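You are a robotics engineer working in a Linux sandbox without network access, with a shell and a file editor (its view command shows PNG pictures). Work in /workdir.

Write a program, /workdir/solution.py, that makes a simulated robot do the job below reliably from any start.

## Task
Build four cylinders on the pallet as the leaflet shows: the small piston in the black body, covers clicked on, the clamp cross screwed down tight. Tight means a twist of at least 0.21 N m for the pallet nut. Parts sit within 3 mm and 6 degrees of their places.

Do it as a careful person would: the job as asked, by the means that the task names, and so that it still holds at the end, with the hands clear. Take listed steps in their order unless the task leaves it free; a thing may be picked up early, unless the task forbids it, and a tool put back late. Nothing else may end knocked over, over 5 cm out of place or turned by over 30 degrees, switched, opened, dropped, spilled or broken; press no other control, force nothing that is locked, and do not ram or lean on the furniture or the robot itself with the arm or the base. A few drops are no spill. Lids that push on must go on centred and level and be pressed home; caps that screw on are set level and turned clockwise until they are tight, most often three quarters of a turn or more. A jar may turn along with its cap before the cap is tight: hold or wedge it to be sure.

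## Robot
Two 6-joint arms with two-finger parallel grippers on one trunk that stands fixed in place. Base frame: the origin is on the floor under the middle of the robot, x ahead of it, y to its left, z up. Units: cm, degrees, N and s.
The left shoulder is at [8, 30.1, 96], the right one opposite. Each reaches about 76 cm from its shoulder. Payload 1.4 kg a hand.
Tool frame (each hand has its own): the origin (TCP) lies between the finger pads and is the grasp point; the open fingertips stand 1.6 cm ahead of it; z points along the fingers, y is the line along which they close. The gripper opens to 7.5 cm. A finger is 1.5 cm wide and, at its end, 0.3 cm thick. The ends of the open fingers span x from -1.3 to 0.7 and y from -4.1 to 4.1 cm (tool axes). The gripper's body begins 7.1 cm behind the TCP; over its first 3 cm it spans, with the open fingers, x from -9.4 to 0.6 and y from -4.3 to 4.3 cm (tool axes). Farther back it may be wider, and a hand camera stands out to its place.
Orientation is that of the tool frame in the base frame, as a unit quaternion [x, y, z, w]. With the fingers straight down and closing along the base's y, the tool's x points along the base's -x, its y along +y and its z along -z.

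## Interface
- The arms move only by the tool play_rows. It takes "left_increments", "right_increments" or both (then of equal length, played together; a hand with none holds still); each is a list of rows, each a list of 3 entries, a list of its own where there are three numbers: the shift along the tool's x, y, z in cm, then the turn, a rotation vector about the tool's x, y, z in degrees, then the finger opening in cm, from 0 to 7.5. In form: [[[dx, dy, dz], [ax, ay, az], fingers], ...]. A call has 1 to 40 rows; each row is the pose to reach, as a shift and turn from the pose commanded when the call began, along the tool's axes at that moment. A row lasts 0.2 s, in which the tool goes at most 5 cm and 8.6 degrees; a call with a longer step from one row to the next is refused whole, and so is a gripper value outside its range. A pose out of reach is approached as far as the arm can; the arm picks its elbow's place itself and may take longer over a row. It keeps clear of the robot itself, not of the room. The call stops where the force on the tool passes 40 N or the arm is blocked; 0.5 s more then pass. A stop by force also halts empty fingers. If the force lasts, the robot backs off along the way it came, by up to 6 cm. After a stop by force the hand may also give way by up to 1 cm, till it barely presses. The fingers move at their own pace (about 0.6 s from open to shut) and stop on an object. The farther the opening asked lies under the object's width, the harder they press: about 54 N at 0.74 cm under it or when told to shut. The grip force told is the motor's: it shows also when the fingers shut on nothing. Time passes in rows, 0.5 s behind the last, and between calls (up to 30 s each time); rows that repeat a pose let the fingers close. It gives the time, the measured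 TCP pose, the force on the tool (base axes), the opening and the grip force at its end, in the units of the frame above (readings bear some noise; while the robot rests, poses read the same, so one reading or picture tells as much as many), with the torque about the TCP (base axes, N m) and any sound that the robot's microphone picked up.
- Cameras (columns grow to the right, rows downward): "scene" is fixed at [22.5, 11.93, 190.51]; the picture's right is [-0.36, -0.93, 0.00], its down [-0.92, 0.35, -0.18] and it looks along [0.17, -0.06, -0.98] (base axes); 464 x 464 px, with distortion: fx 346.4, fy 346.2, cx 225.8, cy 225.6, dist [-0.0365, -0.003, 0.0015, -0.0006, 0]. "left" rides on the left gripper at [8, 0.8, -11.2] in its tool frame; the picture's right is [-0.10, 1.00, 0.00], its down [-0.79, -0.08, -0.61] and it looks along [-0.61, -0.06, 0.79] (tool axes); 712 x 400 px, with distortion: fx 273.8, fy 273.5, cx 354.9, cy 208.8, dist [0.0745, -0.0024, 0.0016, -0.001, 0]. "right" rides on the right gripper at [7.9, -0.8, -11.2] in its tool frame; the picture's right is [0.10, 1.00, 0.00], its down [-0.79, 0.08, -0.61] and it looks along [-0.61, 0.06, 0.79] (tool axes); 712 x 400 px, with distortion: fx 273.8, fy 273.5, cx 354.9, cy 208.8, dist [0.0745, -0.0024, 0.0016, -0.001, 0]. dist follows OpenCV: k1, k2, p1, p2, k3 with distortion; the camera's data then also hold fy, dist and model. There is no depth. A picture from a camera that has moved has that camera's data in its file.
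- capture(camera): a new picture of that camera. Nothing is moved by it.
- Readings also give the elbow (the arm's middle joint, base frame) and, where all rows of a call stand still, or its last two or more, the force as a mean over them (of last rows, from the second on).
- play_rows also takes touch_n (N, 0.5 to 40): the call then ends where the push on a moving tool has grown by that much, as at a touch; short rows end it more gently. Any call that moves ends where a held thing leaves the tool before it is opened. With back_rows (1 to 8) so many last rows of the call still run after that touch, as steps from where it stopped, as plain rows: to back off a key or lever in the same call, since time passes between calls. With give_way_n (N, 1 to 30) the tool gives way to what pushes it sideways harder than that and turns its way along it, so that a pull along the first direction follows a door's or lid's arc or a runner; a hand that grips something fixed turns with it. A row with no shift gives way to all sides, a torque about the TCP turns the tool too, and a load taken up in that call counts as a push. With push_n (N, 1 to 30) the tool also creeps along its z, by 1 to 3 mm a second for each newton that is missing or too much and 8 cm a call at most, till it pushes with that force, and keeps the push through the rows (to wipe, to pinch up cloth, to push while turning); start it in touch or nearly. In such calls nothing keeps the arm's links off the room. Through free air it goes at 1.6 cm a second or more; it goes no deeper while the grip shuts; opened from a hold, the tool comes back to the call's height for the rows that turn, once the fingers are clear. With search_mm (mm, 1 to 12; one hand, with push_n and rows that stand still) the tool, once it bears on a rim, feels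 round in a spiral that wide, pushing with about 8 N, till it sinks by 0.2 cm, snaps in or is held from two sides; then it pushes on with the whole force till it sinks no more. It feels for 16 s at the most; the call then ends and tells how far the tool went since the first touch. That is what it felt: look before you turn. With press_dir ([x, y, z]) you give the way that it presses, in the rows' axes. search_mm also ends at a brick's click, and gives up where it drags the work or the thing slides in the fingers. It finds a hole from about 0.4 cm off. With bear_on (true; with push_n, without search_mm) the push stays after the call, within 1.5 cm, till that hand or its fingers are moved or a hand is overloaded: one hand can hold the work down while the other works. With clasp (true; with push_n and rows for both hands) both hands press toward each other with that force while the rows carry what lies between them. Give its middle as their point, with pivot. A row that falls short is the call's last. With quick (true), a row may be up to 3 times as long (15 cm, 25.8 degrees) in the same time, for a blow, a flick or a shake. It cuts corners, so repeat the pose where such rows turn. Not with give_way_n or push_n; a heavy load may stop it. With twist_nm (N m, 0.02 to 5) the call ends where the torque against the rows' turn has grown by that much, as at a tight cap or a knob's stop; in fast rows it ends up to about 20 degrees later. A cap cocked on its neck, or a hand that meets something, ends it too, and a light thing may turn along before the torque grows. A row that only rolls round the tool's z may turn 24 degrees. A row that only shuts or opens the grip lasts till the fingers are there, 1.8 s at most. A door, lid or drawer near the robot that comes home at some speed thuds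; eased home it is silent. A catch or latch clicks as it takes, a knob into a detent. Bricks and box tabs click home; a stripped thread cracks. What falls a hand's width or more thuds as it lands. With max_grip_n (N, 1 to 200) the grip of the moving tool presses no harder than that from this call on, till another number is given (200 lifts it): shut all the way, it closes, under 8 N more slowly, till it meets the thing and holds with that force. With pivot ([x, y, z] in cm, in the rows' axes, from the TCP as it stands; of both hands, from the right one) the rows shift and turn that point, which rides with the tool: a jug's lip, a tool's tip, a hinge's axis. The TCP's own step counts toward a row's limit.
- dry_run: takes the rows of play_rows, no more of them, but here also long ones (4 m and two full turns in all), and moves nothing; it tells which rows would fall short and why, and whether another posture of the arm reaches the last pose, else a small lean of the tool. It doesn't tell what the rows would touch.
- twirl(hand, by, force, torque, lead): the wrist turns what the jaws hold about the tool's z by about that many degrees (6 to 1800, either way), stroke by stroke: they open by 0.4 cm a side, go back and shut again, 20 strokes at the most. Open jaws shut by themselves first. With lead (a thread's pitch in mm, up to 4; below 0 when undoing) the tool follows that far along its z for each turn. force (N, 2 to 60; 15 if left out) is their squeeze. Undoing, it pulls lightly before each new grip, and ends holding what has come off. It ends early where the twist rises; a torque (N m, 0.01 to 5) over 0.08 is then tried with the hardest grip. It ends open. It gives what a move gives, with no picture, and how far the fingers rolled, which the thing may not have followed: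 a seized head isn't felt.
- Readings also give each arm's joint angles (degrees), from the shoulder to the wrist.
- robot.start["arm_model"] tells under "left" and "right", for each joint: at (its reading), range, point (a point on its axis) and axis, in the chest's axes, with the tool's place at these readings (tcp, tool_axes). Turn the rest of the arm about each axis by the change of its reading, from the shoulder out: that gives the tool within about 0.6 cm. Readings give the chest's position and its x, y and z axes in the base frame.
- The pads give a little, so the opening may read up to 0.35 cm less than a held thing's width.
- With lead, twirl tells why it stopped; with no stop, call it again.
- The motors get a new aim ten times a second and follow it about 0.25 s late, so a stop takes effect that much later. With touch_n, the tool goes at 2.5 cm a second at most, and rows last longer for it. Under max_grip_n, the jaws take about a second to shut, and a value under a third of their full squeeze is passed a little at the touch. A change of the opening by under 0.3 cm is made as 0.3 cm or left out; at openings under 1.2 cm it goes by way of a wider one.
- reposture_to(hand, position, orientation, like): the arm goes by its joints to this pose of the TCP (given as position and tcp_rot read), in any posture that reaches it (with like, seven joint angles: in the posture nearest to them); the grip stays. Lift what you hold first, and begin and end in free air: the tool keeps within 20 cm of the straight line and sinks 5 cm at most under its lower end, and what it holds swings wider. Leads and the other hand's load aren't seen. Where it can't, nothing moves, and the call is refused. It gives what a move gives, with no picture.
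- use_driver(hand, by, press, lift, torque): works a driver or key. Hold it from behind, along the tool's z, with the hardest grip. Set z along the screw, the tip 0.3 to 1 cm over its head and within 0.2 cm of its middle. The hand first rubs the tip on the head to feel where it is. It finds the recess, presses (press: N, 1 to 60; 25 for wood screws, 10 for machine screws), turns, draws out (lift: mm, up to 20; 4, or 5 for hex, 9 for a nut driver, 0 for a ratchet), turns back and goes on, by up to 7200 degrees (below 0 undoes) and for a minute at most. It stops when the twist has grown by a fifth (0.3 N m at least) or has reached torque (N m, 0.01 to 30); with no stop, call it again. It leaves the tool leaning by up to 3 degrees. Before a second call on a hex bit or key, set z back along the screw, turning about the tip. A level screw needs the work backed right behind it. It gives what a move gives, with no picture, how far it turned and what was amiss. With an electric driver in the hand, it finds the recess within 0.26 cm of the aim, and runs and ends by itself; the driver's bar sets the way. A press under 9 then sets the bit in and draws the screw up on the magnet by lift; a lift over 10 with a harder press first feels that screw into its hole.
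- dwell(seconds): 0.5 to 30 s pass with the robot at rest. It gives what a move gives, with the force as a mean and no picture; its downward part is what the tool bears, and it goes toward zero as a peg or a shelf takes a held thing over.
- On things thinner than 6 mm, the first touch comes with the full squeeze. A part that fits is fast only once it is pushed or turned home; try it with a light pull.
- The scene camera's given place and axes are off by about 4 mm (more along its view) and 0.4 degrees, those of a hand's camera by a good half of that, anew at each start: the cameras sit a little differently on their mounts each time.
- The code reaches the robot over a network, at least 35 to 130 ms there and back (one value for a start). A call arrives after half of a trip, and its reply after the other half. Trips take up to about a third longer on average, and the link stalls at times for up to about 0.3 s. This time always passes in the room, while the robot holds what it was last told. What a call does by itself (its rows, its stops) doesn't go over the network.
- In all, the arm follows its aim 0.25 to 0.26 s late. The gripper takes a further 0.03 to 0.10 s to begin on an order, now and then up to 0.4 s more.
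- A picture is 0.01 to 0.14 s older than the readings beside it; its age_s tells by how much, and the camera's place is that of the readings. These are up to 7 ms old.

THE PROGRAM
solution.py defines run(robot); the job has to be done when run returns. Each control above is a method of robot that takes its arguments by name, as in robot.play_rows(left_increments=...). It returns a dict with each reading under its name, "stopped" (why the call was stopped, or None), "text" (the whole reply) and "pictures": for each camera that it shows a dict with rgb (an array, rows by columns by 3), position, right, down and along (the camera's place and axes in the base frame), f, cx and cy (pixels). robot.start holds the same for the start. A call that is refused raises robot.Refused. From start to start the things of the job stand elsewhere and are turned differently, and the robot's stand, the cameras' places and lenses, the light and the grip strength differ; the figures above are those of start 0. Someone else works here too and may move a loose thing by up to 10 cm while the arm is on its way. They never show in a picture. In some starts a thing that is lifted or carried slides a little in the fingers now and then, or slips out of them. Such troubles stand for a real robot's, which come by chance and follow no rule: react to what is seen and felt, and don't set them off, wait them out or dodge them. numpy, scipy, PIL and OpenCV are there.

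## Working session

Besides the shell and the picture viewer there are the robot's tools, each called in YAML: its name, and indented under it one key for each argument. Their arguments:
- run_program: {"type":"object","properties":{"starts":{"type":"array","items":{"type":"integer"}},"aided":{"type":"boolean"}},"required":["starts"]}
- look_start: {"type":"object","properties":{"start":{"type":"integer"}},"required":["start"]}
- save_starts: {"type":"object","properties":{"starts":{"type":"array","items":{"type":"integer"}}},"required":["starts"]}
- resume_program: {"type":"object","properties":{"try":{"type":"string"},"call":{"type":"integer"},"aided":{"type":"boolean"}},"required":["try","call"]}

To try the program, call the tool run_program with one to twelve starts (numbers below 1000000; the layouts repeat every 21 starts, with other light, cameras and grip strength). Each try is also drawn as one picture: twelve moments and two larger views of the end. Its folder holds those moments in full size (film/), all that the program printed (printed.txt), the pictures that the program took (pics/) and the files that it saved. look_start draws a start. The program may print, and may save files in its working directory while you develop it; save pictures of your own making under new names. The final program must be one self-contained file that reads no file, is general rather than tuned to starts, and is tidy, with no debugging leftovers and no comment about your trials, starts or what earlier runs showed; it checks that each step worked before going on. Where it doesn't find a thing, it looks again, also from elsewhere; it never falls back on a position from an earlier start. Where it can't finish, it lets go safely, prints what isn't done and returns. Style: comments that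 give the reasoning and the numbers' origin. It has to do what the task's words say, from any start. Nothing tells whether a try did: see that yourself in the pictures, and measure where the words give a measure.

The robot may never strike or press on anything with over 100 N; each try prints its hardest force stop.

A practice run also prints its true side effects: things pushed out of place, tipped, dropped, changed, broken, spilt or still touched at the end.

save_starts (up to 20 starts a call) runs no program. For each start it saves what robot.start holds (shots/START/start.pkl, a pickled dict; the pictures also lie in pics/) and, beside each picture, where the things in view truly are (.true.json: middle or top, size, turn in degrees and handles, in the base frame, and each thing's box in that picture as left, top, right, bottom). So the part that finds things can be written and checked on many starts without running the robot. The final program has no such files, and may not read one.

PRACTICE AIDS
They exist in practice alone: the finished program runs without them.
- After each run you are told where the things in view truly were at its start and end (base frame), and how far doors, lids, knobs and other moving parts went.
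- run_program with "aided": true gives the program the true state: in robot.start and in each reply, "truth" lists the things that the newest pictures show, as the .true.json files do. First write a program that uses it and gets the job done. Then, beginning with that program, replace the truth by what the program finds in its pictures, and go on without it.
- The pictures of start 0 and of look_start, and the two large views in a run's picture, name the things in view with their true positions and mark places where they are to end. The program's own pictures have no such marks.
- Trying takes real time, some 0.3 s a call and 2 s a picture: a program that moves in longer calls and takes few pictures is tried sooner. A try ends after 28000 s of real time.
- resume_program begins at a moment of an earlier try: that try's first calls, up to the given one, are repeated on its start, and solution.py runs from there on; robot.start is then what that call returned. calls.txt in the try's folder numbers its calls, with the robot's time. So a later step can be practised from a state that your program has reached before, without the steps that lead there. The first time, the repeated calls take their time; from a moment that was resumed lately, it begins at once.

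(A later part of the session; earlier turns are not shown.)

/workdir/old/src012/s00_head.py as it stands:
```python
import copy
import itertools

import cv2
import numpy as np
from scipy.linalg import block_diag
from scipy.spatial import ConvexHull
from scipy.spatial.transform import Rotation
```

```bash
cd /workdir; cat src/s80_job.py
```

```text
# ---------------------------------------------------------------- the job


def note(*words):
    pass


class Seat:
    """Where a part belongs: over a point of another thing.  Heights are those of its underside in that thing's frame:
    at home, where it first meets something on the way down, and where the fingers let it go.  From up to slack above
    that, it falls or is pressed the rest of the way."""

    def __init__(self, kind, parent, spot, home, entry, release=None, slack=0.3):
        self.kind, self.parent, self.spot, self.slack = kind, parent, spot, slack
        self.home, self.entry, self.release = home, entry, home if release is None else release
        self.thing = None

    @classmethod
    def on_bench(cls, kind, at):
        return cls(kind, Thing(None, at, None), (0, 0), 0, 0)

    def at(self, height):
        return self.parent.at @ pose((*self.spot, height))


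class Job:
    # Where each hand looks from: the bearing (outward) and distance from its arm's root, the height, the yaw off that
    # bearing and the tilt.  The first views show the base plate, and the postures differ enough to tell the errors.
    OUTLOOKS = ((-25, 47, 92, -25, 15), (-38, 41, 95, 0, 5), (-48, 32, 95, 25, -8), (-12, 27, 95, 0, -12),
                (22, 33, 95, 10, 0), (3, 45, 95, 0, 12))
    PARK = (25, 30, 97, 0, 0)

    def __init__(self, robot):
        self.world = World()
        self.arms = [Arm(robot, self.world, name) for name in ("left", "right")]
        self.planner = Planner(self.world, self.arms)
        self.parked = set()

    @staticmethod
    def outlook(arm, bearing, distance, height, yaw, tilt):
        place = root_of(arm.side) * [1, 1, 0] + turn(UP * arm.side * bearing)[:, 0] * distance + UP * height
        return pose(place, orient(arm.side * (bearing + yaw), tilt))

    def park(self, arm):
        if arm not in self.parked:
            arm.travel(self.outlook(arm, *self.PARK), self.planner.room())
            self.parked.add(arm)

    def travel(self, arm, goal, opening=None):
        """Only one arm works at a time; the other waits at its own side."""
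        self.park(self.arms[arm is self.arms[0]])
        self.parked.discard(arm)
        arm.travel(goal, self.planner.room(), opening)

    def survey(self):
        """Finds each camera's place on its hand, the base plate, the arms' errors and the parts."""
        world = self.world
        for arm in self.arms:
            pictures = []
            for outlook in self.OUTLOOKS:
                rows = line(arm.aim, self.outlook(arm, *outlook), 4.6)
                arm.play(rows + rows[-1:])
                pictures.append(arm.picture())
            arm.play(line(arm.aim, self.outlook(arm, *self.PARK), 4.6))
            self.parked.add(arm)
            arm.eye.mount, share = fit_mount([Picture(data) for data, _ in pictures], arm.eye.given_mount, arm.width)
            note("mount", step_of(arm.eye.given_mount @ inv(arm.eye.mount)), share)
            for data, reading in pictures:
                view = world.open_view(arm.eye, data, reading)
                if not world.all_of(BASE):
                    world.discover(view, [BASE])
                if world.all_of(BASE):
                    world.all_of(BASE)[0].placed = True
                    world.learn(view)
                    new = world.discover(view, KINDS[1:])
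                    note("new", [(t.kind.name, t.at[:2, 3]) for t in new])
        note("counts", [(k.name, len(world.all_of(k))) for k in KINDS if len(world.all_of(k)) != k.count])

    def look(self, arm, scatter=None):
        """A picture from where the hand is.  What isn't where it was, or is still missing, is looked for in it."""
        view = arm.look(scatter)
        kinds = [kind for kind in KINDS if sum(not t.misses for t in self.world.all_of(kind)) < kind.count]
        if kinds:
            new = self.world.discover(view, kinds)
            note("looked for", [k.name for k in kinds], "new", [(t.kind.name, t.at[:2, 3]) for t in new])
        return view

    def look_at(self, place, yaw=0, scatter=None):
        """A picture of a place on the bench, taken from 15 cm before it by the nearer arm."""
        arm = min(self.arms, key=lambda arm: norm((place[:2] - root_of(arm.side)[:2])) - 6 * (arm not in self.parked))
        out = place[:2] - root_of(arm.side)[:2]
        bearing = np.degrees(np.arctan2(out[1], out[0]))
        distance = np.clip(norm(out) - 8, 26, 58)
        # The camera, 8 cm behind and 11 cm above the tool, looks 38 degrees farther ahead than the fingers point.
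        tilt = np.clip(np.degrees(np.arctan2(norm(out) - distance + 8, 25)) - 30 + np.clip(distance - 42, 0, 20), -15, 30)
        at = self.outlook(arm, arm.side * bearing, distance, 89, 0, tilt)
        spin = upright(*place[:2], 0, yaw) @ inv(upright(*place[:2], 0))
        self.travel(arm, arm.within_reach(spin @ at), 7.5)
        return self.look(arm, scatter)

    def free(self, kind):
        return [t for t in self.world.all_of(kind) if not t.placed]

    def find(self, kind):
        """Looks for a part where one was last seen, then all over the bench, and then again from other sides."""
        near = [place + by for place in self.world.gone.get(kind, [])[-2:] for by in ((0, 0), (-7, 7), (-7, -7), (8, 0))]
        bench = [(x, y) for y in (52, 32, 12, -8, -28, -48) for x in (30, 48, 66)]
        for yaw in (0, 35, -35):
            for place in near + bench:
                self.look_at(np.array(place, float), yaw)
                if any(not t.misses for t in self.free(kind)):
                    return
        raise Trouble(f"no {kind.name} is to be seen")

    def choose(self, seat, askew):
        """The free part of the right kind that is easiest to bring, and its first hop."""
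        if all(t.misses for t in self.free(seat.kind)):
            for thing in self.free(seat.kind):
                self.world.gone.setdefault(seat.kind, []).append(thing.at[:2, 3])
            self.find(seat.kind)
        goal, rise = seat.at(seat.release), seat.entry - seat.release + HOVER
        for relay in (False, True):
            plans = [(thing, self.planner.plan(thing, goal, rise, relay, askew)) for thing in self.free(seat.kind) if not thing.misses]
            plans = [(thing, hop) for thing, hop in plans if hop and (relay or hop.cost < HOP_COST + 2)]
            if plans:
                return min(plans, key=lambda plan: plan[1].cost)
        raise Trouble(f"no {seat.kind.name} is within reach")

    def take(self, thing, hop):
        """Takes the part up.  Returns False where it or its neighbours weren't where they had been seen."""
        arm, kind, eye = hop.arm, thing.kind, hop.arm.eye
        planned = thing.at

        def grip():
            return grip_pose(kind, thing.at[:3, 3], hop.take)

        def as_planned():
            view = self.look(arm)
            gap = self.planner.room(axis=thing.at[:3, 3]).clearance(grip(), hand_points(arm.width, eye.mount))
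            note("gap", gap, "miss", (arm.tool() - grip())[:3, 3])
            return view.shows(thing) and thing in self.world.things and gap > 0.1 and norm((thing.at - planned)[:2, 3]) < 1.5

        self.world.stir(thing, 0.1)
        self.travel(arm, arm.within_reach(moved(grip(), UP * max(4.5, kind.height - kind.finger_height + 1.5))), kind.width + TAKE_GAP)
        if not as_planned():
            return False
        if arm.go(moved(grip(), UP * 0.5), 1.2):
            raise Trouble(f"the hand met something over the {kind.name}")
        arm.settle(grip(), 0.08, 0.08)
        if not as_planned():
            return False
        arm.settle(grip(), 0.1, 0.1)
        arm.grip(0)
        if not -0.5 < arm.width - kind.width < 0.2:
            arm.grip(kind.width + TAKE_GAP)
            thing.misses += 1
            return False
        # The fingers centre the part between them.
        hold = inv(arm.tool()) @ thing.at
        axis_at_pads = carry(hold, UP * (kind.finger_height + 0.7))
        note("taken", kind.name, "width", arm.width, "off", axis_at_pads)
        eye.load, eye.hold = thing, moved(hold, (0, -axis_at_pads[1], 0))
        eye.taken = eye.hold
        arm.go(moved(arm.tool(), UP * 1.2), 0.6, learn=0)
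        self.look(arm)
        return True

    def insert(self, arm, seat, yaw):
        """Lowers the part in the fingers onto its seat, turned to about that yaw."""
        eye, kind = arm.eye, seat.kind
        outward = unit((seat.at(0)[:3, 3] - root_of(arm.side)) * [1, 1, 0])

        def aim(height):
            at = seat.at(height)
            return upright(*at[:3, 3] + offset, yaw + (wrap(yaw_of(at) - yaw, kind.period) if kind.period else 0)) @ inv(eye.hold)

        # On a rim the soft arm slides outward sooner than inward, so the first aim lies a little short.
        offset = -0.05 * outward
        self.travel(arm, arm.within_reach(aim(seat.entry + HOVER)))
        for along, across in ((-0.05, 0), (-0.05, 0), (-0.25, 0), (0.15, 0), (-0.05, 0.22), (-0.05, -0.22)):
            offset = along * outward + across * np.cross(UP, outward)
            self.line_up(arm, lambda above: aim(seat.entry + above))
            first = max(seat.entry - 0.6, seat.release)
            if self.lower(arm, aim, first, min(seat.slack, 0.3)):
                # From here on the part is guided.  Pulling it up again could lift what it sits in.
                if first > seat.release:
                    self.lower(arm, aim, seat.release, seat.slack)
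                return
            arm.go(arm.within_reach(aim(seat.entry + HOVER + 0.3)), 0.8, learn=0)
        raise Trouble(f"the {kind.name} doesn't go in")

    def line_up(self, arm, aim):
        """Comes down in steps to just over the seat, each step making up for what the last one missed.  Friction holds
        the joints back by the same amount only while they keep their direction, so a miss at the end means a new run."""
        for last_run in (False, False, True):
            self.look(arm)
            arm.go(aim(1.35), 0.5)
            arm.go(aim(0.9), 0.5)
            self.look(arm)
            arm.go(aim(0.55), 0.5, 0.7)
            arm.go(aim(0.22), 0.5, 0.6)
            miss = (arm.tool() - aim(0.22))[:3, 3]
            note("m4", miss)
            if norm(miss[:2]) < 0.13 or last_run:
                return
            arm.go(arm.within_reach(aim(HOVER + 0.3)), 0.8, learn=0)

    def lower(self, arm, aim, goal, slack):
        """Goes down till the part is within slack of the goal's height.  Returns False if it stays held up."""
        def above():
            return (arm.tool() - aim(goal))[2, 3]

        for attempt in range(3):
            if attempt == 2:
                # It may have slid down in the fingers, and be lower than it is thought to be.
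                self.look(arm)
            if attempt and above() > slack:
                note("wiggle", above())
                arm.wiggle(aim(goal + above()))
            stopped = arm.go(aim(goal - 0.05), 0.35, learn=0)
            note("down to", goal, (arm.tool() - aim(goal))[:3, 3])
            if stopped or above() < slack:
                return not stopped
        return False

    def let_go(self, arm, gap=LEAVE_GAP):
        thing = arm.eye.load
        self.world.put(thing, arm.tool() @ arm.eye.hold, 0.1)
        arm.eye.load = None
        arm.grip(thing.kind.width + gap)

    def press(self, arm, thing, forces):
        """Presses on the part's top with both fingertips, harder and harder till it snaps.  Returns the arm it used."""
        opening, top = thing.kind.press
        arm, axes = self.planner.press_posture(thing.at[:3, 3] + UP * top, opening, arm)
        snaps = arm.snaps

        def aim(above):
            return tip_pose(thing.at[:3, 3] + UP * (top + above), axes)

        note("PRESS", thing.kind.name, arm.name, "tilt %.0f" % (180 - lean_of(aim(0))))
        self.travel(arm, arm.within_reach(aim(HOVER + 0.6)), opening)
        self.look(arm, {thing: UNSEATED})
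        for above in (1.4, 0.8, 0.3):
            arm.go(aim(above), 0.5)
        arm.wiggle(aim(0))
        rest = arm.aim
        for force in forces:
            stopped = arm.play(line(arm.aim, arm.pushing(aim(-0.1), -UP * force), 0.9, 2.5))
            note("pressed", force, (arm.tool() - aim(0))[:3, 3])
            if arm.snaps > snaps or stopped:
                break
        if not arm.halted:
            arm.play(line(arm.aim, rest, 1.5))
        arm.rise(3.0)
        return arm

    def snaps(self):
        return sum(arm.snaps for arm in self.arms)

    def seen_at(self, arm, thing):
        """The part's pose as the hand over it sees it, or else from two other sides; None if it isn't there."""
        view = self.look(arm, {thing: UNSEATED})
        for yaw in (30, -30):
            if thing not in view.poses or not view.shows(thing):
                view = self.look_at(thing.at[:2, 3], yaw, {thing: UNSEATED})
        return view.poses.get(thing) if view.shows(thing) else None

    def seated(self, arm, thing, seat, snaps):
        """Looks whether the part that was let go sits at home, and presses it down while it doesn't."""
        kind = thing.kind
        if kind is SPRING:
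            view = self.look(arm)
            note("spring", self.world.confirm(view, SPRING, seat.at(seat.home), [thing])[:2])
            return True
        for attempt in range(4):
            at = self.seen_at(arm, thing)
            if at is None:
                note("NOT SEEN", kind.name)
                break
            off = (at - seat.at(seat.home))[:3, 3]
            note("stands", kind.name, off, "lean %.1f" % lean_of(at))
            clicked = kind is not COVER or self.snaps() > snaps or attempt and off[2] < 0.1
            # The task allows 0.3 cm and 6 degrees; a picture tells them to 0.1 cm and a degree.
            if clicked and norm(off[:2]) < 0.25 and off[2] < 0.2 and lean_of(at) < 4:
                thing.at[2, 3] = seat.at(seat.home)[2, 3]
                return True
            thing.at[2, 3] = max(at[2, 3], seat.at(seat.home)[2, 3])
            if attempt == 3 or not kind.press:
                break
            # Covers snap at 15 to 25 N; whatever else hangs needs only a nudge.
            arm = self.press(arm, thing, (12, 16, 20, 24, 28) if kind is COVER else (4 + 3 * attempt,))
            if self.snaps() > snaps:
                thing.at[2, 3] = seat.at(seat.home)[2, 3]
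        thing.placed, thing.misses = False, int(at is None)
        return False

    def start_thread(self, arm):
        """Turns the nut up to 60 degrees in the grip that brought it, so that it can be let go."""
        arcs = [arm.tool() @ arm.eye.hold @ upright(0, 0, -0.15, -by) @ inv(arm.eye.hold) for by in np.arange(7.5, 61, 7.5)]
        stretch, spare = arm.strain(np.array(arcs))
        count = max(1, np.cumprod((stretch < 50.5) & (spare > 3)).sum())
        arm.play([arm.trimmed(arm.reading_for(arm.within_reach(at))) for at in arcs[:count]], twist_nm=0.15)

    def screw_down(self, nut, seat):
        """Turns the nut clockwise about the post, stroke by stroke, till it is tight."""
        arm, tilt, end, start = self.planner.strokes(seat.at(seat.home)[:3, 3])

        def yaw_now():
            return wrap(yaw_of(arm.tool()) + 180)

        def at(yaw, up=0.0):
            return grip_pose(NUT, np.r_[seat.at(0)[:2, 3], nut.at[2, 3] + up], orient(yaw, tilt))

        def arc(yaws, up=0.0):
            return [arm.trimmed(arm.reading_for(at(yaw, up))) for yaw in yaws]

        def steps(to, step):
            return np.linspace(yaw_now(), to, int(abs(to - yaw_now()) / step) + 2)[1:]

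        note("strokes", arm.name, tilt, start, end)
        self.travel(arm, arm.within_reach(at(start, 3.0)), NUT.width + SWING_GAP)
        self.look(arm, {nut: UNSEATED})
        arm.go(at(start, 0.4), 0.8)
        idle, twists, turned = [], [], 0.0
        # The thread is 0.75 cm long at a pitch of 0.125 cm: six turns.
        while turned < 9 * 360:
            view = self.look(arm, {nut: UNSEATED})
            nut.at[2, 3] = view.poses.get(nut, nut.at)[2, 3]
            note("STROKE", "turned %.0f" % turned, "height %.2f" % (nut.at - seat.parent.at)[2, 3], idle[-1:])
            arm.settle(at(start), 0.12, 0.2, 3)
            arm.grip(0)
            if not -0.5 < arm.width - NUT.width < 0.2:
                raise Trouble("the fingers missed the nut")
            # The twist grows by 0.017 N m a degree once the nut bears, so the last bit is felt in small steps.
            if twists or arm.play(arc(steps(end, 7.5), -0.15), twist_nm=0.15):
                for _ in range(40):
                    if yaw_now() < end + 3 or np.mean(([0, 0] + twists)[-2:]) > TIGHT:
                        break
                    arm.play(arc([yaw_now() - 4 - 6 * max(twists[-1:] + [0])]))
                    twists.append(arm.torque[2] - np.median(idle or [0.05]))
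                    note("twist", yaw_now(), twists[-1])
            else:
                idle.append(arm.torque[2])
            stroke, tight = start - yaw_now(), np.mean(([0, 0] + twists)[-2:]) > TIGHT
            if twists:
                arm.play([arm.reading])
                twists = twists if twists[-1] > 0.1 else []
            arm.grip(NUT.width + SWING_GAP)
            turned += stroke
            nut.at[2, 3] = max(nut.at[2, 3] - 0.125 * stroke / 360, seat.at(seat.home)[2, 3])
            if tight:
                arm.rise(3.5)
                return arm
            arm.play(arc(np.r_[steps(start - 6, 8.0), start - 2, start, start]))
        raise Trouble("the nut doesn't get tight")

    def deliver(self, thing, hop, seat):
        """Carries the part in the fingers to its seat and lets it go there."""
        arm = hop.arm
        try:
            self.insert(arm, seat, yaw_of(hop.goal))
            if thing.kind is NUT:
                self.start_thread(arm)
        except Dropped:
            # If it was already on its way into the seat, it has most likely fallen in.
            off = (arm.tool() @ arm.eye.hold - seat.at(seat.entry))[:3, 3]
            if norm(off[:2]) > 0.3 or off[2] > 0:
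                raise
        self.let_go(arm)
        thing.placed = True
        self.world.stir(seat.parent, 0.03)
        if thing.kind not in (COVER, NUT):
            thing.at[2, 3] = seat.at(seat.home)[2, 3]
        arm.rise(3.5)

    def put_down(self, arm, at):
        """Stands the part in the fingers on the bench."""
        thing = arm.eye.load
        self.insert(arm, Seat.on_bench(thing.kind, at), yaw_of(at))
        self.let_go(arm)
        thing.at[2, 3] = at[2, 3]
        arm.rise(3.5)
        self.look(arm)

    def recover(self, arm, origin):
        """Gets the hand empty and clear after a trouble: a part that it still holds goes back where it came from."""
        for _ in range(3):
            thing = arm.eye.load
            try:
                if thing and arm.width < thing.kind.width - 0.6:
                    thing.at, arm.eye.load = upright(*(arm.tool() @ arm.eye.hold)[:2, 3], TABLE_Z), None
                    self.world.forget(thing)
                    note("DROPPED", thing.kind.name, thing.at[:2, 3], (arm.tool() @ arm.eye.hold)[2, 3], arm.text.split("chest axes")[-1])
                    arm.rise(3.0)
                    self.look(arm)
                    self.look_at(thing.at[:2, 3])
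                    return
                if not thing:
                    arm.grip(arm.width + 0.6)
                arm.rise(3.0)
                self.look(arm)
                if thing:
                    self.put_down(arm, origin)
                return
            except Trouble as trouble:
                note("RECOVER", trouble)
        if arm.eye.load:
            arm.go(moved(arm.tool(), UP * (TABLE_Z - (arm.tool() @ arm.eye.hold)[2, 3])), 0.5, touch_n=6)
            self.let_go(arm)
            arm.rise(5.0)

    def bring(self, seat):
        """Brings a part to its seat.  After a failure, grips from another side are liked best."""
        thing, failures, snaps = None, 0, self.snaps()
        for _ in range(16):
            if not (thing and thing.placed):
                thing, hop = self.choose(seat, (0, 30, -30)[failures % 3])
                arm = hop.arm
                note("HOP", thing.kind.name, thing.at[:2, 3], arm.name, "cost %.1f" % hop.cost, "tilt %.0f" % (180 - lean_of(hop.take)), "yaws %.0f %.0f" % (yaw_of(hop.take) % 360 - 180, yaw_of(hop.leave) % 360 - 180), hop.goal[:3, 3], hop.last)
            try:
                if not thing.placed and self.take(thing, hop):
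                    if hop.last:
                        self.deliver(thing, hop, seat)
                    else:
                        self.put_down(arm, hop.goal)
                if thing.placed and self.seated(self.screw_down(thing, seat) if seat.kind is NUT else arm, thing, seat, snaps):
                    seat.thing = thing
                    return
            except Trouble as trouble:
                note("FAILURE", trouble)
                failures += 1
                for busy in set(self.arms) - self.parked:
                    self.recover(busy, thing.at)
                if failures == 6:
                    raise
        raise Trouble(f"the {seat.kind.name} doesn't stay in its place")

    def fill(self, seats):
        """The far seats come first, so that the hand needn't reach over what it has just placed."""
        for seat in sorted(seats, key=lambda seat: -seat.at(0)[0, 3]):
            self.bring(seat)
        return [seat.thing for seat in seats]

    def build(self):
        middle, rod_top = (0, 0), BORE_FLOOR + LARGE_PISTON.height
        [pallet] = self.fill([Seat(PALLET, self.world.all_of(BASE)[0], middle, BASE_TOP, 2.51)])
        bodies = self.fill([Seat(BODIES[stuff], pallet, spot, DECK, 1.56) for spot, stuff in NESTS])
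        self.fill([Seat(SMALL_PISTON if body.kind is BODIES[BLACK] else LARGE_PISTON, body, middle, BORE_FLOOR, 2.8, slack=0.8) for body in bodies])
        self.fill([Seat(SPRING, body, middle, BORE_FLOOR + HEAD_TOP, rod_top, BODY_TOP) for body in bodies])
        self.fill([Seat(COVER, body, middle, BODY_TOP - PLUG, rod_top, BODY_TOP - 0.15) for body in bodies])
        self.fill([Seat(CROSS, pallet, middle, 4.9, POST_TOP)])
        self.fill([Seat(NUT, pallet, middle, 7.12, POST_TOP, 7.8, 0.2)])

    def finish(self):
        try:
            self.build()
            print("done")
        except Trouble as trouble:
            print("not done:", trouble)
            note("TROUBLE", trouble)
        for arm in self.arms:
            if not arm.eye.load:
                self.park(arm)


# How far a part that was just let go may be from where it should be: cm and degrees.
UNSEATED = np.array([0.05, 0.05, 0.3, 1.5, 1.5, 0.3])
TIGHT = 0.36


def run(robot):
    job = Job(robot)
    job.survey()
    job.finish()
```

```bash
cd /workdir; cat src/s00_head.py src/s10_geom.py src/s20_shape.py src/s30_parts.py
```

```text
import copy
import itertools
import re

import cv2
import numpy as np
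from scipy.linalg import block_diag
from scipy.spatial import ConvexHull
from scipy.spatial.transform import Rotation

# ---------------------------------------------------------------- poses
# A pose is a 4 x 4 matrix, in cm.  Angles are in degrees unless a name says otherwise.

UP = np.array([0.0, 0.0, 1.0])
inv = np.linalg.inv
norm = np.linalg.norm


def turn(vector):
    return cv2.Rodrigues(np.radians(np.array(vector, float)))[0]


def turn_of(matrix):
    return np.degrees(Rotation.from_matrix(matrix[:3, :3]).as_rotvec())


def pose(place=(0, 0, 0), axes=np.eye(3)):
    out = np.eye(4)
    out[:3, :3], out[:3, 3] = axes, place
    return out


def step_pose(step):
    """The pose for six numbers: a shift and a rotation vector."""
    return pose(step[:3], turn(step[3:]))


def step_of(at):
    return np.r_[at[:3, 3], turn_of(at)]


def upright(x, y, z, yaw=0.0):
    return pose((x, y, z), turn([0, 0, yaw]))


def moved(at, by):
    return pose(at[:3, 3] + by, at[:3, :3])


def carry(at, points):
    return np.asarray(points, float) @ at[:3, :3].T + at[:3, 3]


def yaw_of(at):
    return np.degrees(np.arctan2(at[1, 0], at[0, 0]))


def wrap(angle, period=360.0):
    return (angle + period / 2) % period - period / 2


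def unit(v):
    return v / np.maximum(norm(v, axis=-1, keepdims=True), 1e-12)


def lean_of(at):
    return np.degrees(np.arccos(np.clip(at[2, 2], -1, 1)))


def ring(radius, z, count, first=0.0, last=None):
    """Points on a level circle, or on its arc between two angles."""
    a = np.radians(np.linspace(first, first + 360, count, endpoint=False) if last is None else np.linspace(first, last, count))
    return np.c_[radius * np.cos(a), radius * np.sin(a), np.full(count, z)]


# ---------------------------------------------------------------- solids

(VOID, WOOD, PLATE, WHITE, RED, BLACK, SILVER, BLUE, ORANGE, YELLOW, BRASS, STEEL, HOLE, COIL, FINGER) = range(15)
# Colours (R, G, B) as the hand cameras show them where the bench top is WOOD.
COLOUR = np.array([(90, 90, 95), (158, 128, 88), (62, 66, 74), (168, 165, 158), (135, 28, 38), (36, 35, 37),
                   (130, 128, 128), (45, 85, 150), (195, 70, 42), (175, 135, 30), (135, 90, 30), (120, 112, 108),
                   (45, 42, 40), (115, 108, 102), (42, 41, 40)], np.float32)


class Shape:
    """A solid made of turned profiles and convex blocks, in its own frame."""

    def __init__(self):
        self.lathes, self.blocks, self.lines = [], [], []

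    def lathe(self, stuff, profile, at=(0.0, 0.0)):
        self.lathes.append((stuff, np.array(profile, float), np.array([at[0], at[1], 0.0])))
        return self

    def block(self, stuff, corners):
        self.blocks.append((stuff, np.unique(ConvexHull(corners).equations.round(6), axis=0)))
        return self

    def slab(self, stuff, outline, low, high):
        for z in (low, high):
            ring = np.c_[outline, np.full(len(outline), z)]
            self.lines += [(a, b) for a, b in zip(ring, np.roll(ring, 1, 0)) if norm(a - b) > 1]
        return self.block(stuff, [(x, y, z) for x, y in outline for z in (low, high)])

    def edges(self, eye, gap):
        """Points along all rims and outlines as seen from eye, gap radians apart: place, direction, edge number."""
        found, lines = [], [(a, b, 1000 + i) for i, (a, b) in enumerate(self.lines)]
        for i, (_, profile, at) in enumerate(self.lathes):
            d = eye - at
            step = gap * norm(d - UP * profile[:, 1].mean())
            for j, (r, z) in enumerate(profile):
                if r > 0 and (j == 0 or (r, z) != tuple(profile[0])):
                    n = int(np.clip(2 * np.pi * r / step, 8, 90))
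                    a = (np.arange(n) + 0.5) * 2 * np.pi / n
                    c, s = np.cos(a), np.sin(a)
                    found.append((np.c_[r * c, r * s, 0 * a + z] + at, np.c_[-s, c, 0 * a], np.full(n, 40 * i + j)))
            for j, ((r, z0), (r1, z1)) in enumerate(zip(profile[:-1], profile[1:])):
                if 0 < r == r1 < norm(d[:2]) and z1 - z0 > 0.25:
                    for side in (-1, 1):
                        a = np.arctan2(d[1], d[0]) + side * np.arccos(r / norm(d[:2]))
                        foot = at + (r + 0.002) * np.array([np.cos(a), np.sin(a), 0])
                        lines.append((foot + UP * z0, foot + UP * z1, 40 * i + 20 + j))
        for a, b, number in lines:
            n = int(np.clip(norm(b - a) / (gap * norm(eye - (a + b) / 2)), 1, 70))
            share = (np.arange(n)[:, None] + 1) / (n + 1)
            found.append((a + share * (b - a), np.tile(unit(b - a), (n, 1)), np.full(n, number)))
        return [np.concatenate(column) for column in zip(*found)]

    def hit(self, eye, rays):
        """First hit of each ray: its distance (in ray lengths), the stuff and the surface's normal."""
        best = np.full(len(rays), np.inf)
        stuffs, normals = np.zeros(len(rays), int), np.zeros((len(rays), 3))

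        def keep(index, t, stuff, normal):
            nearer = t < best[index]
            index = index[nearer]
            best[index], stuffs[index], normals[index] = t[nearer], stuff, normal[nearer]

        square = (rays ** 2).sum(1)
        with np.errstate(all="ignore"):
            for stuff, profile, at in self.lathes:
                o = eye - at
                low, high = profile[:, 1].min(), profile[:, 1].max()
                c = o - UP * (low + high) / 2
                index = np.flatnonzero(c @ c - (rays @ c) ** 2 / square
                                       < profile[:, 0].max() ** 2 + (high - low) ** 2 / 4 + 1e-3)
                if not len(index):
                    continue
                d = rays[index]
                (r0, z0), (r1, z1) = profile[:-1].T, profile[1:].T
                flat = z0 == z1
                slope = np.where(flat, 0, (r1 - r0) / (z1 - z0))
                a, b, dz = r0 + slope * (o[2] - z0), slope * d[:, 2:], d[:, 2:]
                dd, od = (d[:, :2] ** 2).sum(1)[:, None], (d[:, :2] @ o[:2])[:, None]
                qa, qb = dd - b * b, od - a * b
                root = np.sqrt(qb * qb - qa * (o[:2] @ o[:2] - a * a))
                t = np.full(root.shape, np.inf)
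                for sign in (-1, 1):
                    s = (-qb + sign * root) / qa
                    z = o[2] + s * dz
                    t = np.where((s > 0) & (s < t) & ((z - z0) * (z - z1) <= 0), s, t)
                s = (z0 - o[2]) / dz
                rr = o[:2] @ o[:2] + 2 * s * od + s * s * dd
                t = np.where(flat, np.where((s > 0) & ((rr - r0 * r0) * (rr - r1 * r1) <= 0), s, np.inf), t)
                j = t.argmin(1)
                t = t[np.arange(len(t)), j]
                out = unit(o[:2] + d[:, :2] * np.where(np.isfinite(t), t, 0)[:, None])
                keep(index, t, stuff, unit(np.c_[out * (z1 - z0)[j, None], (r0 - r1)[j]]))
            for stuff, planes in self.blocks:
                along = rays @ planes[:, :3].T
                t = -(planes[:, :3] @ eye + planes[:, 3]) / along
                entry = np.where(along < 0, t, -np.inf)
                j = entry.argmax(1)
                enter = entry.max(1)
                index = np.flatnonzero((enter > 0) & (enter <= np.where(along >= 0, t, np.inf).min(1)))
                keep(index, enter[index], stuff, planes[j[index], :3])
        return best, stuffs, normals


def cast(things, rays):
    """First hit of camera rays on things, each a (shape, pose in the camera's frame): depth, stuff, normal, which."""
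    depth, stuff = np.full(len(rays), 1e4), np.zeros(len(rays), int)
    normal, which = np.zeros((len(rays), 3)), np.full(len(rays), -1)
    for i, (shape, at) in enumerate(things):
        axes = at[:3, :3]
        t, s, n = shape.hit(-at[:3, 3] @ axes, rays @ axes)
        nearer = t < depth
        depth[nearer], stuff[nearer], normal[nearer], which[nearer] = t[nearer], s[nearer], n[nearer] @ axes.T, i
    return depth, stuff, normal, which


def rounded(half_x, half_y, radius):
    return np.array([(sx * (half_x - radius) + radius * np.cos(a), sy * (half_y - radius) + radius * np.sin(a))
                     for k, (sx, sy) in enumerate(((1, 1), (-1, 1), (-1, -1), (1, -1)))
                     for a in np.radians(90 * k + np.array([0, 45, 90]))])


# ---------------------------------------------------------------- the parts
# Sizes are measured from hand-camera pictures.  Each part's frame has its origin in the middle of its underside.

TABLE_Z = 74.0
BASE_TOP = 1.0
DECK = 0.8
BODY_TOP = 3.18
BORE_FLOOR = 0.4
HEAD_TOP = 0.72
PLUG = 0.52
COVER_TOP = 1.39
HUB_TOP = 2.2
POST_TOP = 8.1
PINS = ((6.6, 0.0), (-6.6, 0.0))
# The pallet's x points to its large hole.  The leaflet wants each body in the ring of its own colour.
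NESTS = (((3.4, 3.4), BLACK), ((3.4, -3.4), RED), ((-3.4, -3.4), SILVER), ((-3.4, 3.4), RED))
# The lowest edge of a standing part shows this far above the surface that it stands on.
FOOT = 0.03


class Kind:
    """One sort of part.

    columns: upright cylinders (x, y, radius, top) that contain it.
    grip: its width between the fingers, and the height of the lowest finger corner over its underside.
    press: the opening at which both fingertips stand on it, and the height of the face that they stand on.
    period: the turn that leaves it looking the same; 0 for a round part.
    """

    def __init__(self, name, count, shape, columns, grip=(0, 0), press=None, period=0):
        self.name, self.count, self.shape, self.period = name, count, shape, period
        self.columns = np.array(columns, float)
        (self.width, self.finger_height), self.press = grip, press
        self.radius = (norm(self.columns[:, :2], axis=1) + self.columns[:, 2]).max()
        self.height = self.columns[:, 3].max()
        self.probes, self.around = [], None

    def shows(self, around, *probes):
        """What tells it in a picture: points of bare wood round it, and groups of points with their colour."""
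        self.around, self.probes = np.array(around, float), [(colour, np.array(at, float)) for colour, at in probes]
        return self


def plate_columns(half_x, half_y, top):
    """A rectangle, filled with columns that stand out of it by 0.3 cm at most."""
    return [(x, y, 1.3, top) for x in np.linspace(1 - half_x, half_x - 1, int(half_x) + 2)
            for y in np.linspace(1 - half_y, half_y - 1, int(half_y) + 2)]


def frame_points(half_x, half_y, z):
    return [(x * half_x, y * half_y, z) for x in (-1, -0.5, 0, 0.5, 1) for y in (-1, -0.4, 0.4, 1) if 1 in (abs(x), abs(y))]


def near_side(radius):
    """Bench points round the foot of a round part, on the side of the camera (its +x)."""
    return ring(radius, 0, 9, -100, 100)


def make_base():
    shape = Shape().slab(PLATE, rounded(10.0, 7.2, 0.2), FOOT, BASE_TOP)
    for at, r in zip(PINS, (0.595, 0.395)):
        shape.lathe(STEEL, [(r, BASE_TOP), (r, 2.22), (r - 0.16, 2.51), (0, 2.51)], at)
    for x in (-9.2, 9.2):
        for y in (-6.4, 6.4):
            shape.lathe(STEEL, [(0.38, 1.21), (0, 1.21)], (x, y))
    columns = plate_columns(10.0, 7.2, 1.2) + [(x, y, 0.6, 2.5) for x, y in PINS]
    return Kind("base plate", 1, shape, columns, period=360).shows(
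        frame_points(12.2, 9.2, 0), ("dark grey", frame_points(8.2, 5.6, 1) + frame_points(4, 3, 1)))


def make_pallet():
    shape = Shape().slab(WHITE, rounded(7.91, 6.2, 0.5), FOOT, DECK)
    for at, stuff in NESTS:
        shape.lathe(stuff, [(2.45, DECK), (2.45, 1.56), (2.18, 1.56), (2.06, 1.44), (2.06, DECK)], at)
    for at, r in zip(PINS, (0.645, 0.445)):
        shape.lathe(HOLE, [(r, DECK + 0.005), (0, DECK + 0.005)], at)
    shape.lathe(SILVER, [(0.8, DECK), (0.8, 4.95), (0.4, 4.95), (0.4, 7.8), (0.295, POST_TOP), (0, POST_TOP)])
    columns = (plate_columns(7.9, 6.2, DECK) + [(x, y, 2.45, 1.56) for (x, y), _ in NESTS]
               + [(0, 0, 0.8, 4.95), (0, 0, 0.4, POST_TOP)])
    return Kind("pallet", 1, shape, columns, (1.6, 2.2), (2.8, DECK), 360).shows(
        frame_points(9.2, 7.5, 0), ("white", [(x, y, DECK) for (x, y), _ in NESTS] + [(0, 4.5, DECK), (0, -4.5, DECK)]),
        ("not wood", frame_points(7.0, 5.3, DECK)))


def make_body(name, count, stuff, colour):
    bore = 0.995 if stuff == BLACK else 1.295
    shape = Shape().lathe(stuff, [(0, FOOT), (1.98, FOOT), (1.98, BODY_TOP), (1.61, BODY_TOP), (1.61, 2.72),
                                  (bore + 0.19, 2.72), (bore, 2.53), (bore, BORE_FLOOR), (0, BORE_FLOOR)])
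    # A polished wall mirrors the wood, so the silver body is told by its top alone.
    wall = ring(1.6, 0.5, 0 if stuff == SILVER else 6, -80, 80)
    return Kind(name, count, shape, [(0, 0, 2.0, 3.2)], (4.0, 1.1), (3.3, BODY_TOP)).shows(
        near_side(2.7), (colour, np.r_[ring(1.7, BODY_TOP, 10), ring(0.8, BODY_TOP, 3), wall]),
        ("not " + colour, np.r_[ring(2.7, BODY_TOP, 2, 90), ring(2.7, 2.0, 2, 90)]))


def make_piston(name, count, head, radius, rod, *probes):
    shape = Shape().lathe(head, [(0, FOOT), (radius, FOOT), (radius, HEAD_TOP), (0, HEAD_TOP)])
    shape.lathe(rod, [(0.495, HEAD_TOP), (0.495, 4.46), (0.365, 4.6), (0, 4.6)])
    columns = [(0, 0, radius, HEAD_TOP), (0, 0, 0.5, 4.6)]
    return Kind(name, count, shape, columns, (1.0, 3.15), (0, 4.6)).shows(near_side(radius + 0.6), *probes)


def make_cross():
    shape = Shape().lathe(ORANGE, [(0.46, FOOT), (1.29, FOOT), (1.29, HUB_TOP), (0.46, HUB_TOP), (0.46, FOOT)])
    columns, spots, gaps = [(0, 0, 1.3, HUB_TOP)], [], []
    for (x, y), _ in NESTS:
        shape.lathe(ORANGE, [(0.735, FOOT), (1.29, FOOT), (1.29, 0.6), (0.735, 0.6), (0.735, FOOT)], (x, y))
        out, across = unit(np.array([x, y])), unit(np.array([-y, x]))
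        arm = [out * a + across * b for a, b in ((1, -0.585), (3.9, -0.585), (3.9, 0.585), (1, 0.585))]
        shape.slab(ORANGE, np.array(arm), FOOT, 0.6)
        columns += [(x, y, 1.3, 0.6)] + [(*(out * a), 0.7, 0.6) for a in (1.6, 2.4, 3.2)]
        spots += [(*(out * a + across * b), 0.4) for a, b in ((2.0, 0), (3.4, 0), (4.8, 1.0), (4.8, -1.0), (5.8, 0))]
        gaps += [(*(out * 6.9), 0), (*(out + across) * 2.9, 0)]
    return Kind("clamp cross", 1, shape, columns, (2.6, 0.8), (1.7, HUB_TOP), 90).shows(gaps, ("orange", spots))


BASE, PALLET, CROSS = make_base(), make_pallet(), make_cross()
BODIES = {RED: make_body("red body", 2, RED, "red"), BLACK: make_body("black body", 1, BLACK, "black"),
          SILVER: make_body("silver body", 1, SILVER, "grey")}
LARGE_PISTON = make_piston("large piston", 3, BLACK, 1.245, STEEL, ("black", ring(0.9, 0.6, 9, -130, 130)),
                           ("not black", ring(1.6, 2.6, 2, 90)))
SMALL_PISTON = make_piston("small piston", 1, BRASS, 0.94, BRASS,
                           ("brass", np.r_[ring(0.6, 0.5, 4, -100, 100), np.outer((1.5, 2.2, 2.9, 3.6, 4.2), UP)]),
                           ("not brass", np.r_[ring(1.1, 2.8, 2, 90), ring(1.1, 3.6, 2, 90)]))
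SPRING = Kind("spring", 4, Shape().lathe(COIL, [(0, FOOT), (0.8, FOOT), (0.8, 1.48), (0, 1.48)]),
              [(0, 0, 0.8, 1.6)], (1.6, 0.35)).shows(
    np.r_[near_side(1.35), ring(1.35, 1.2, 2, 90), [(-1.4, 0, 1.6)]],
    ("not wood", np.r_[ring(0.6, 0.35, 4, -90, 90), ring(0.6, 0.8, 4, 45), ring(0.6, 1.3, 6)]))
COVER = Kind("cover", 4, Shape().lathe(BLUE, [(0.535, FOOT), (1.53, FOOT), (1.53, PLUG), (1.975, PLUG), (1.975, COVER_TOP),
                                              (0.535, COVER_TOP), (0.535, FOOT)]),
             [(0, 0, 2.0, 1.4)], (4.0, 0.62), (2.5, COVER_TOP)).shows(near_side(2.6), ("blue", np.r_[ring(1.65, 1.3, 10), ring(1.0, 1.4, 4)]))
NUT = Kind("nut", 1, Shape().lathe(YELLOW, [(0.43, FOOT), (0.98, FOOT), (0.98, 0.35), (0.745, 0.35), (0.745, 1.45), (1.57, 1.45),
                                            (1.57, 2.6), (0.43, 2.6), (0.43, FOOT)]),
           [(0, 0, 1.6, 2.6)], (3.2, 1.0)).shows(near_side(2.1), ("yellow", np.r_[ring(1.25, 2.5, 10), ring(1.3, 1.7, 3, -60, 60)]))
# Large and plain things come first, so that their pieces aren't taken for small ones.
KINDS = [BASE, PALLET, CROSS, COVER, *BODIES.values(), NUT, LARGE_PISTON, SMALL_PISTON, SPRING]
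TABLE = Shape().block(WOOD, [(x, y, z) for x in (-200, 200) for y in (-200, 200) for z in (-3, 0)])
```

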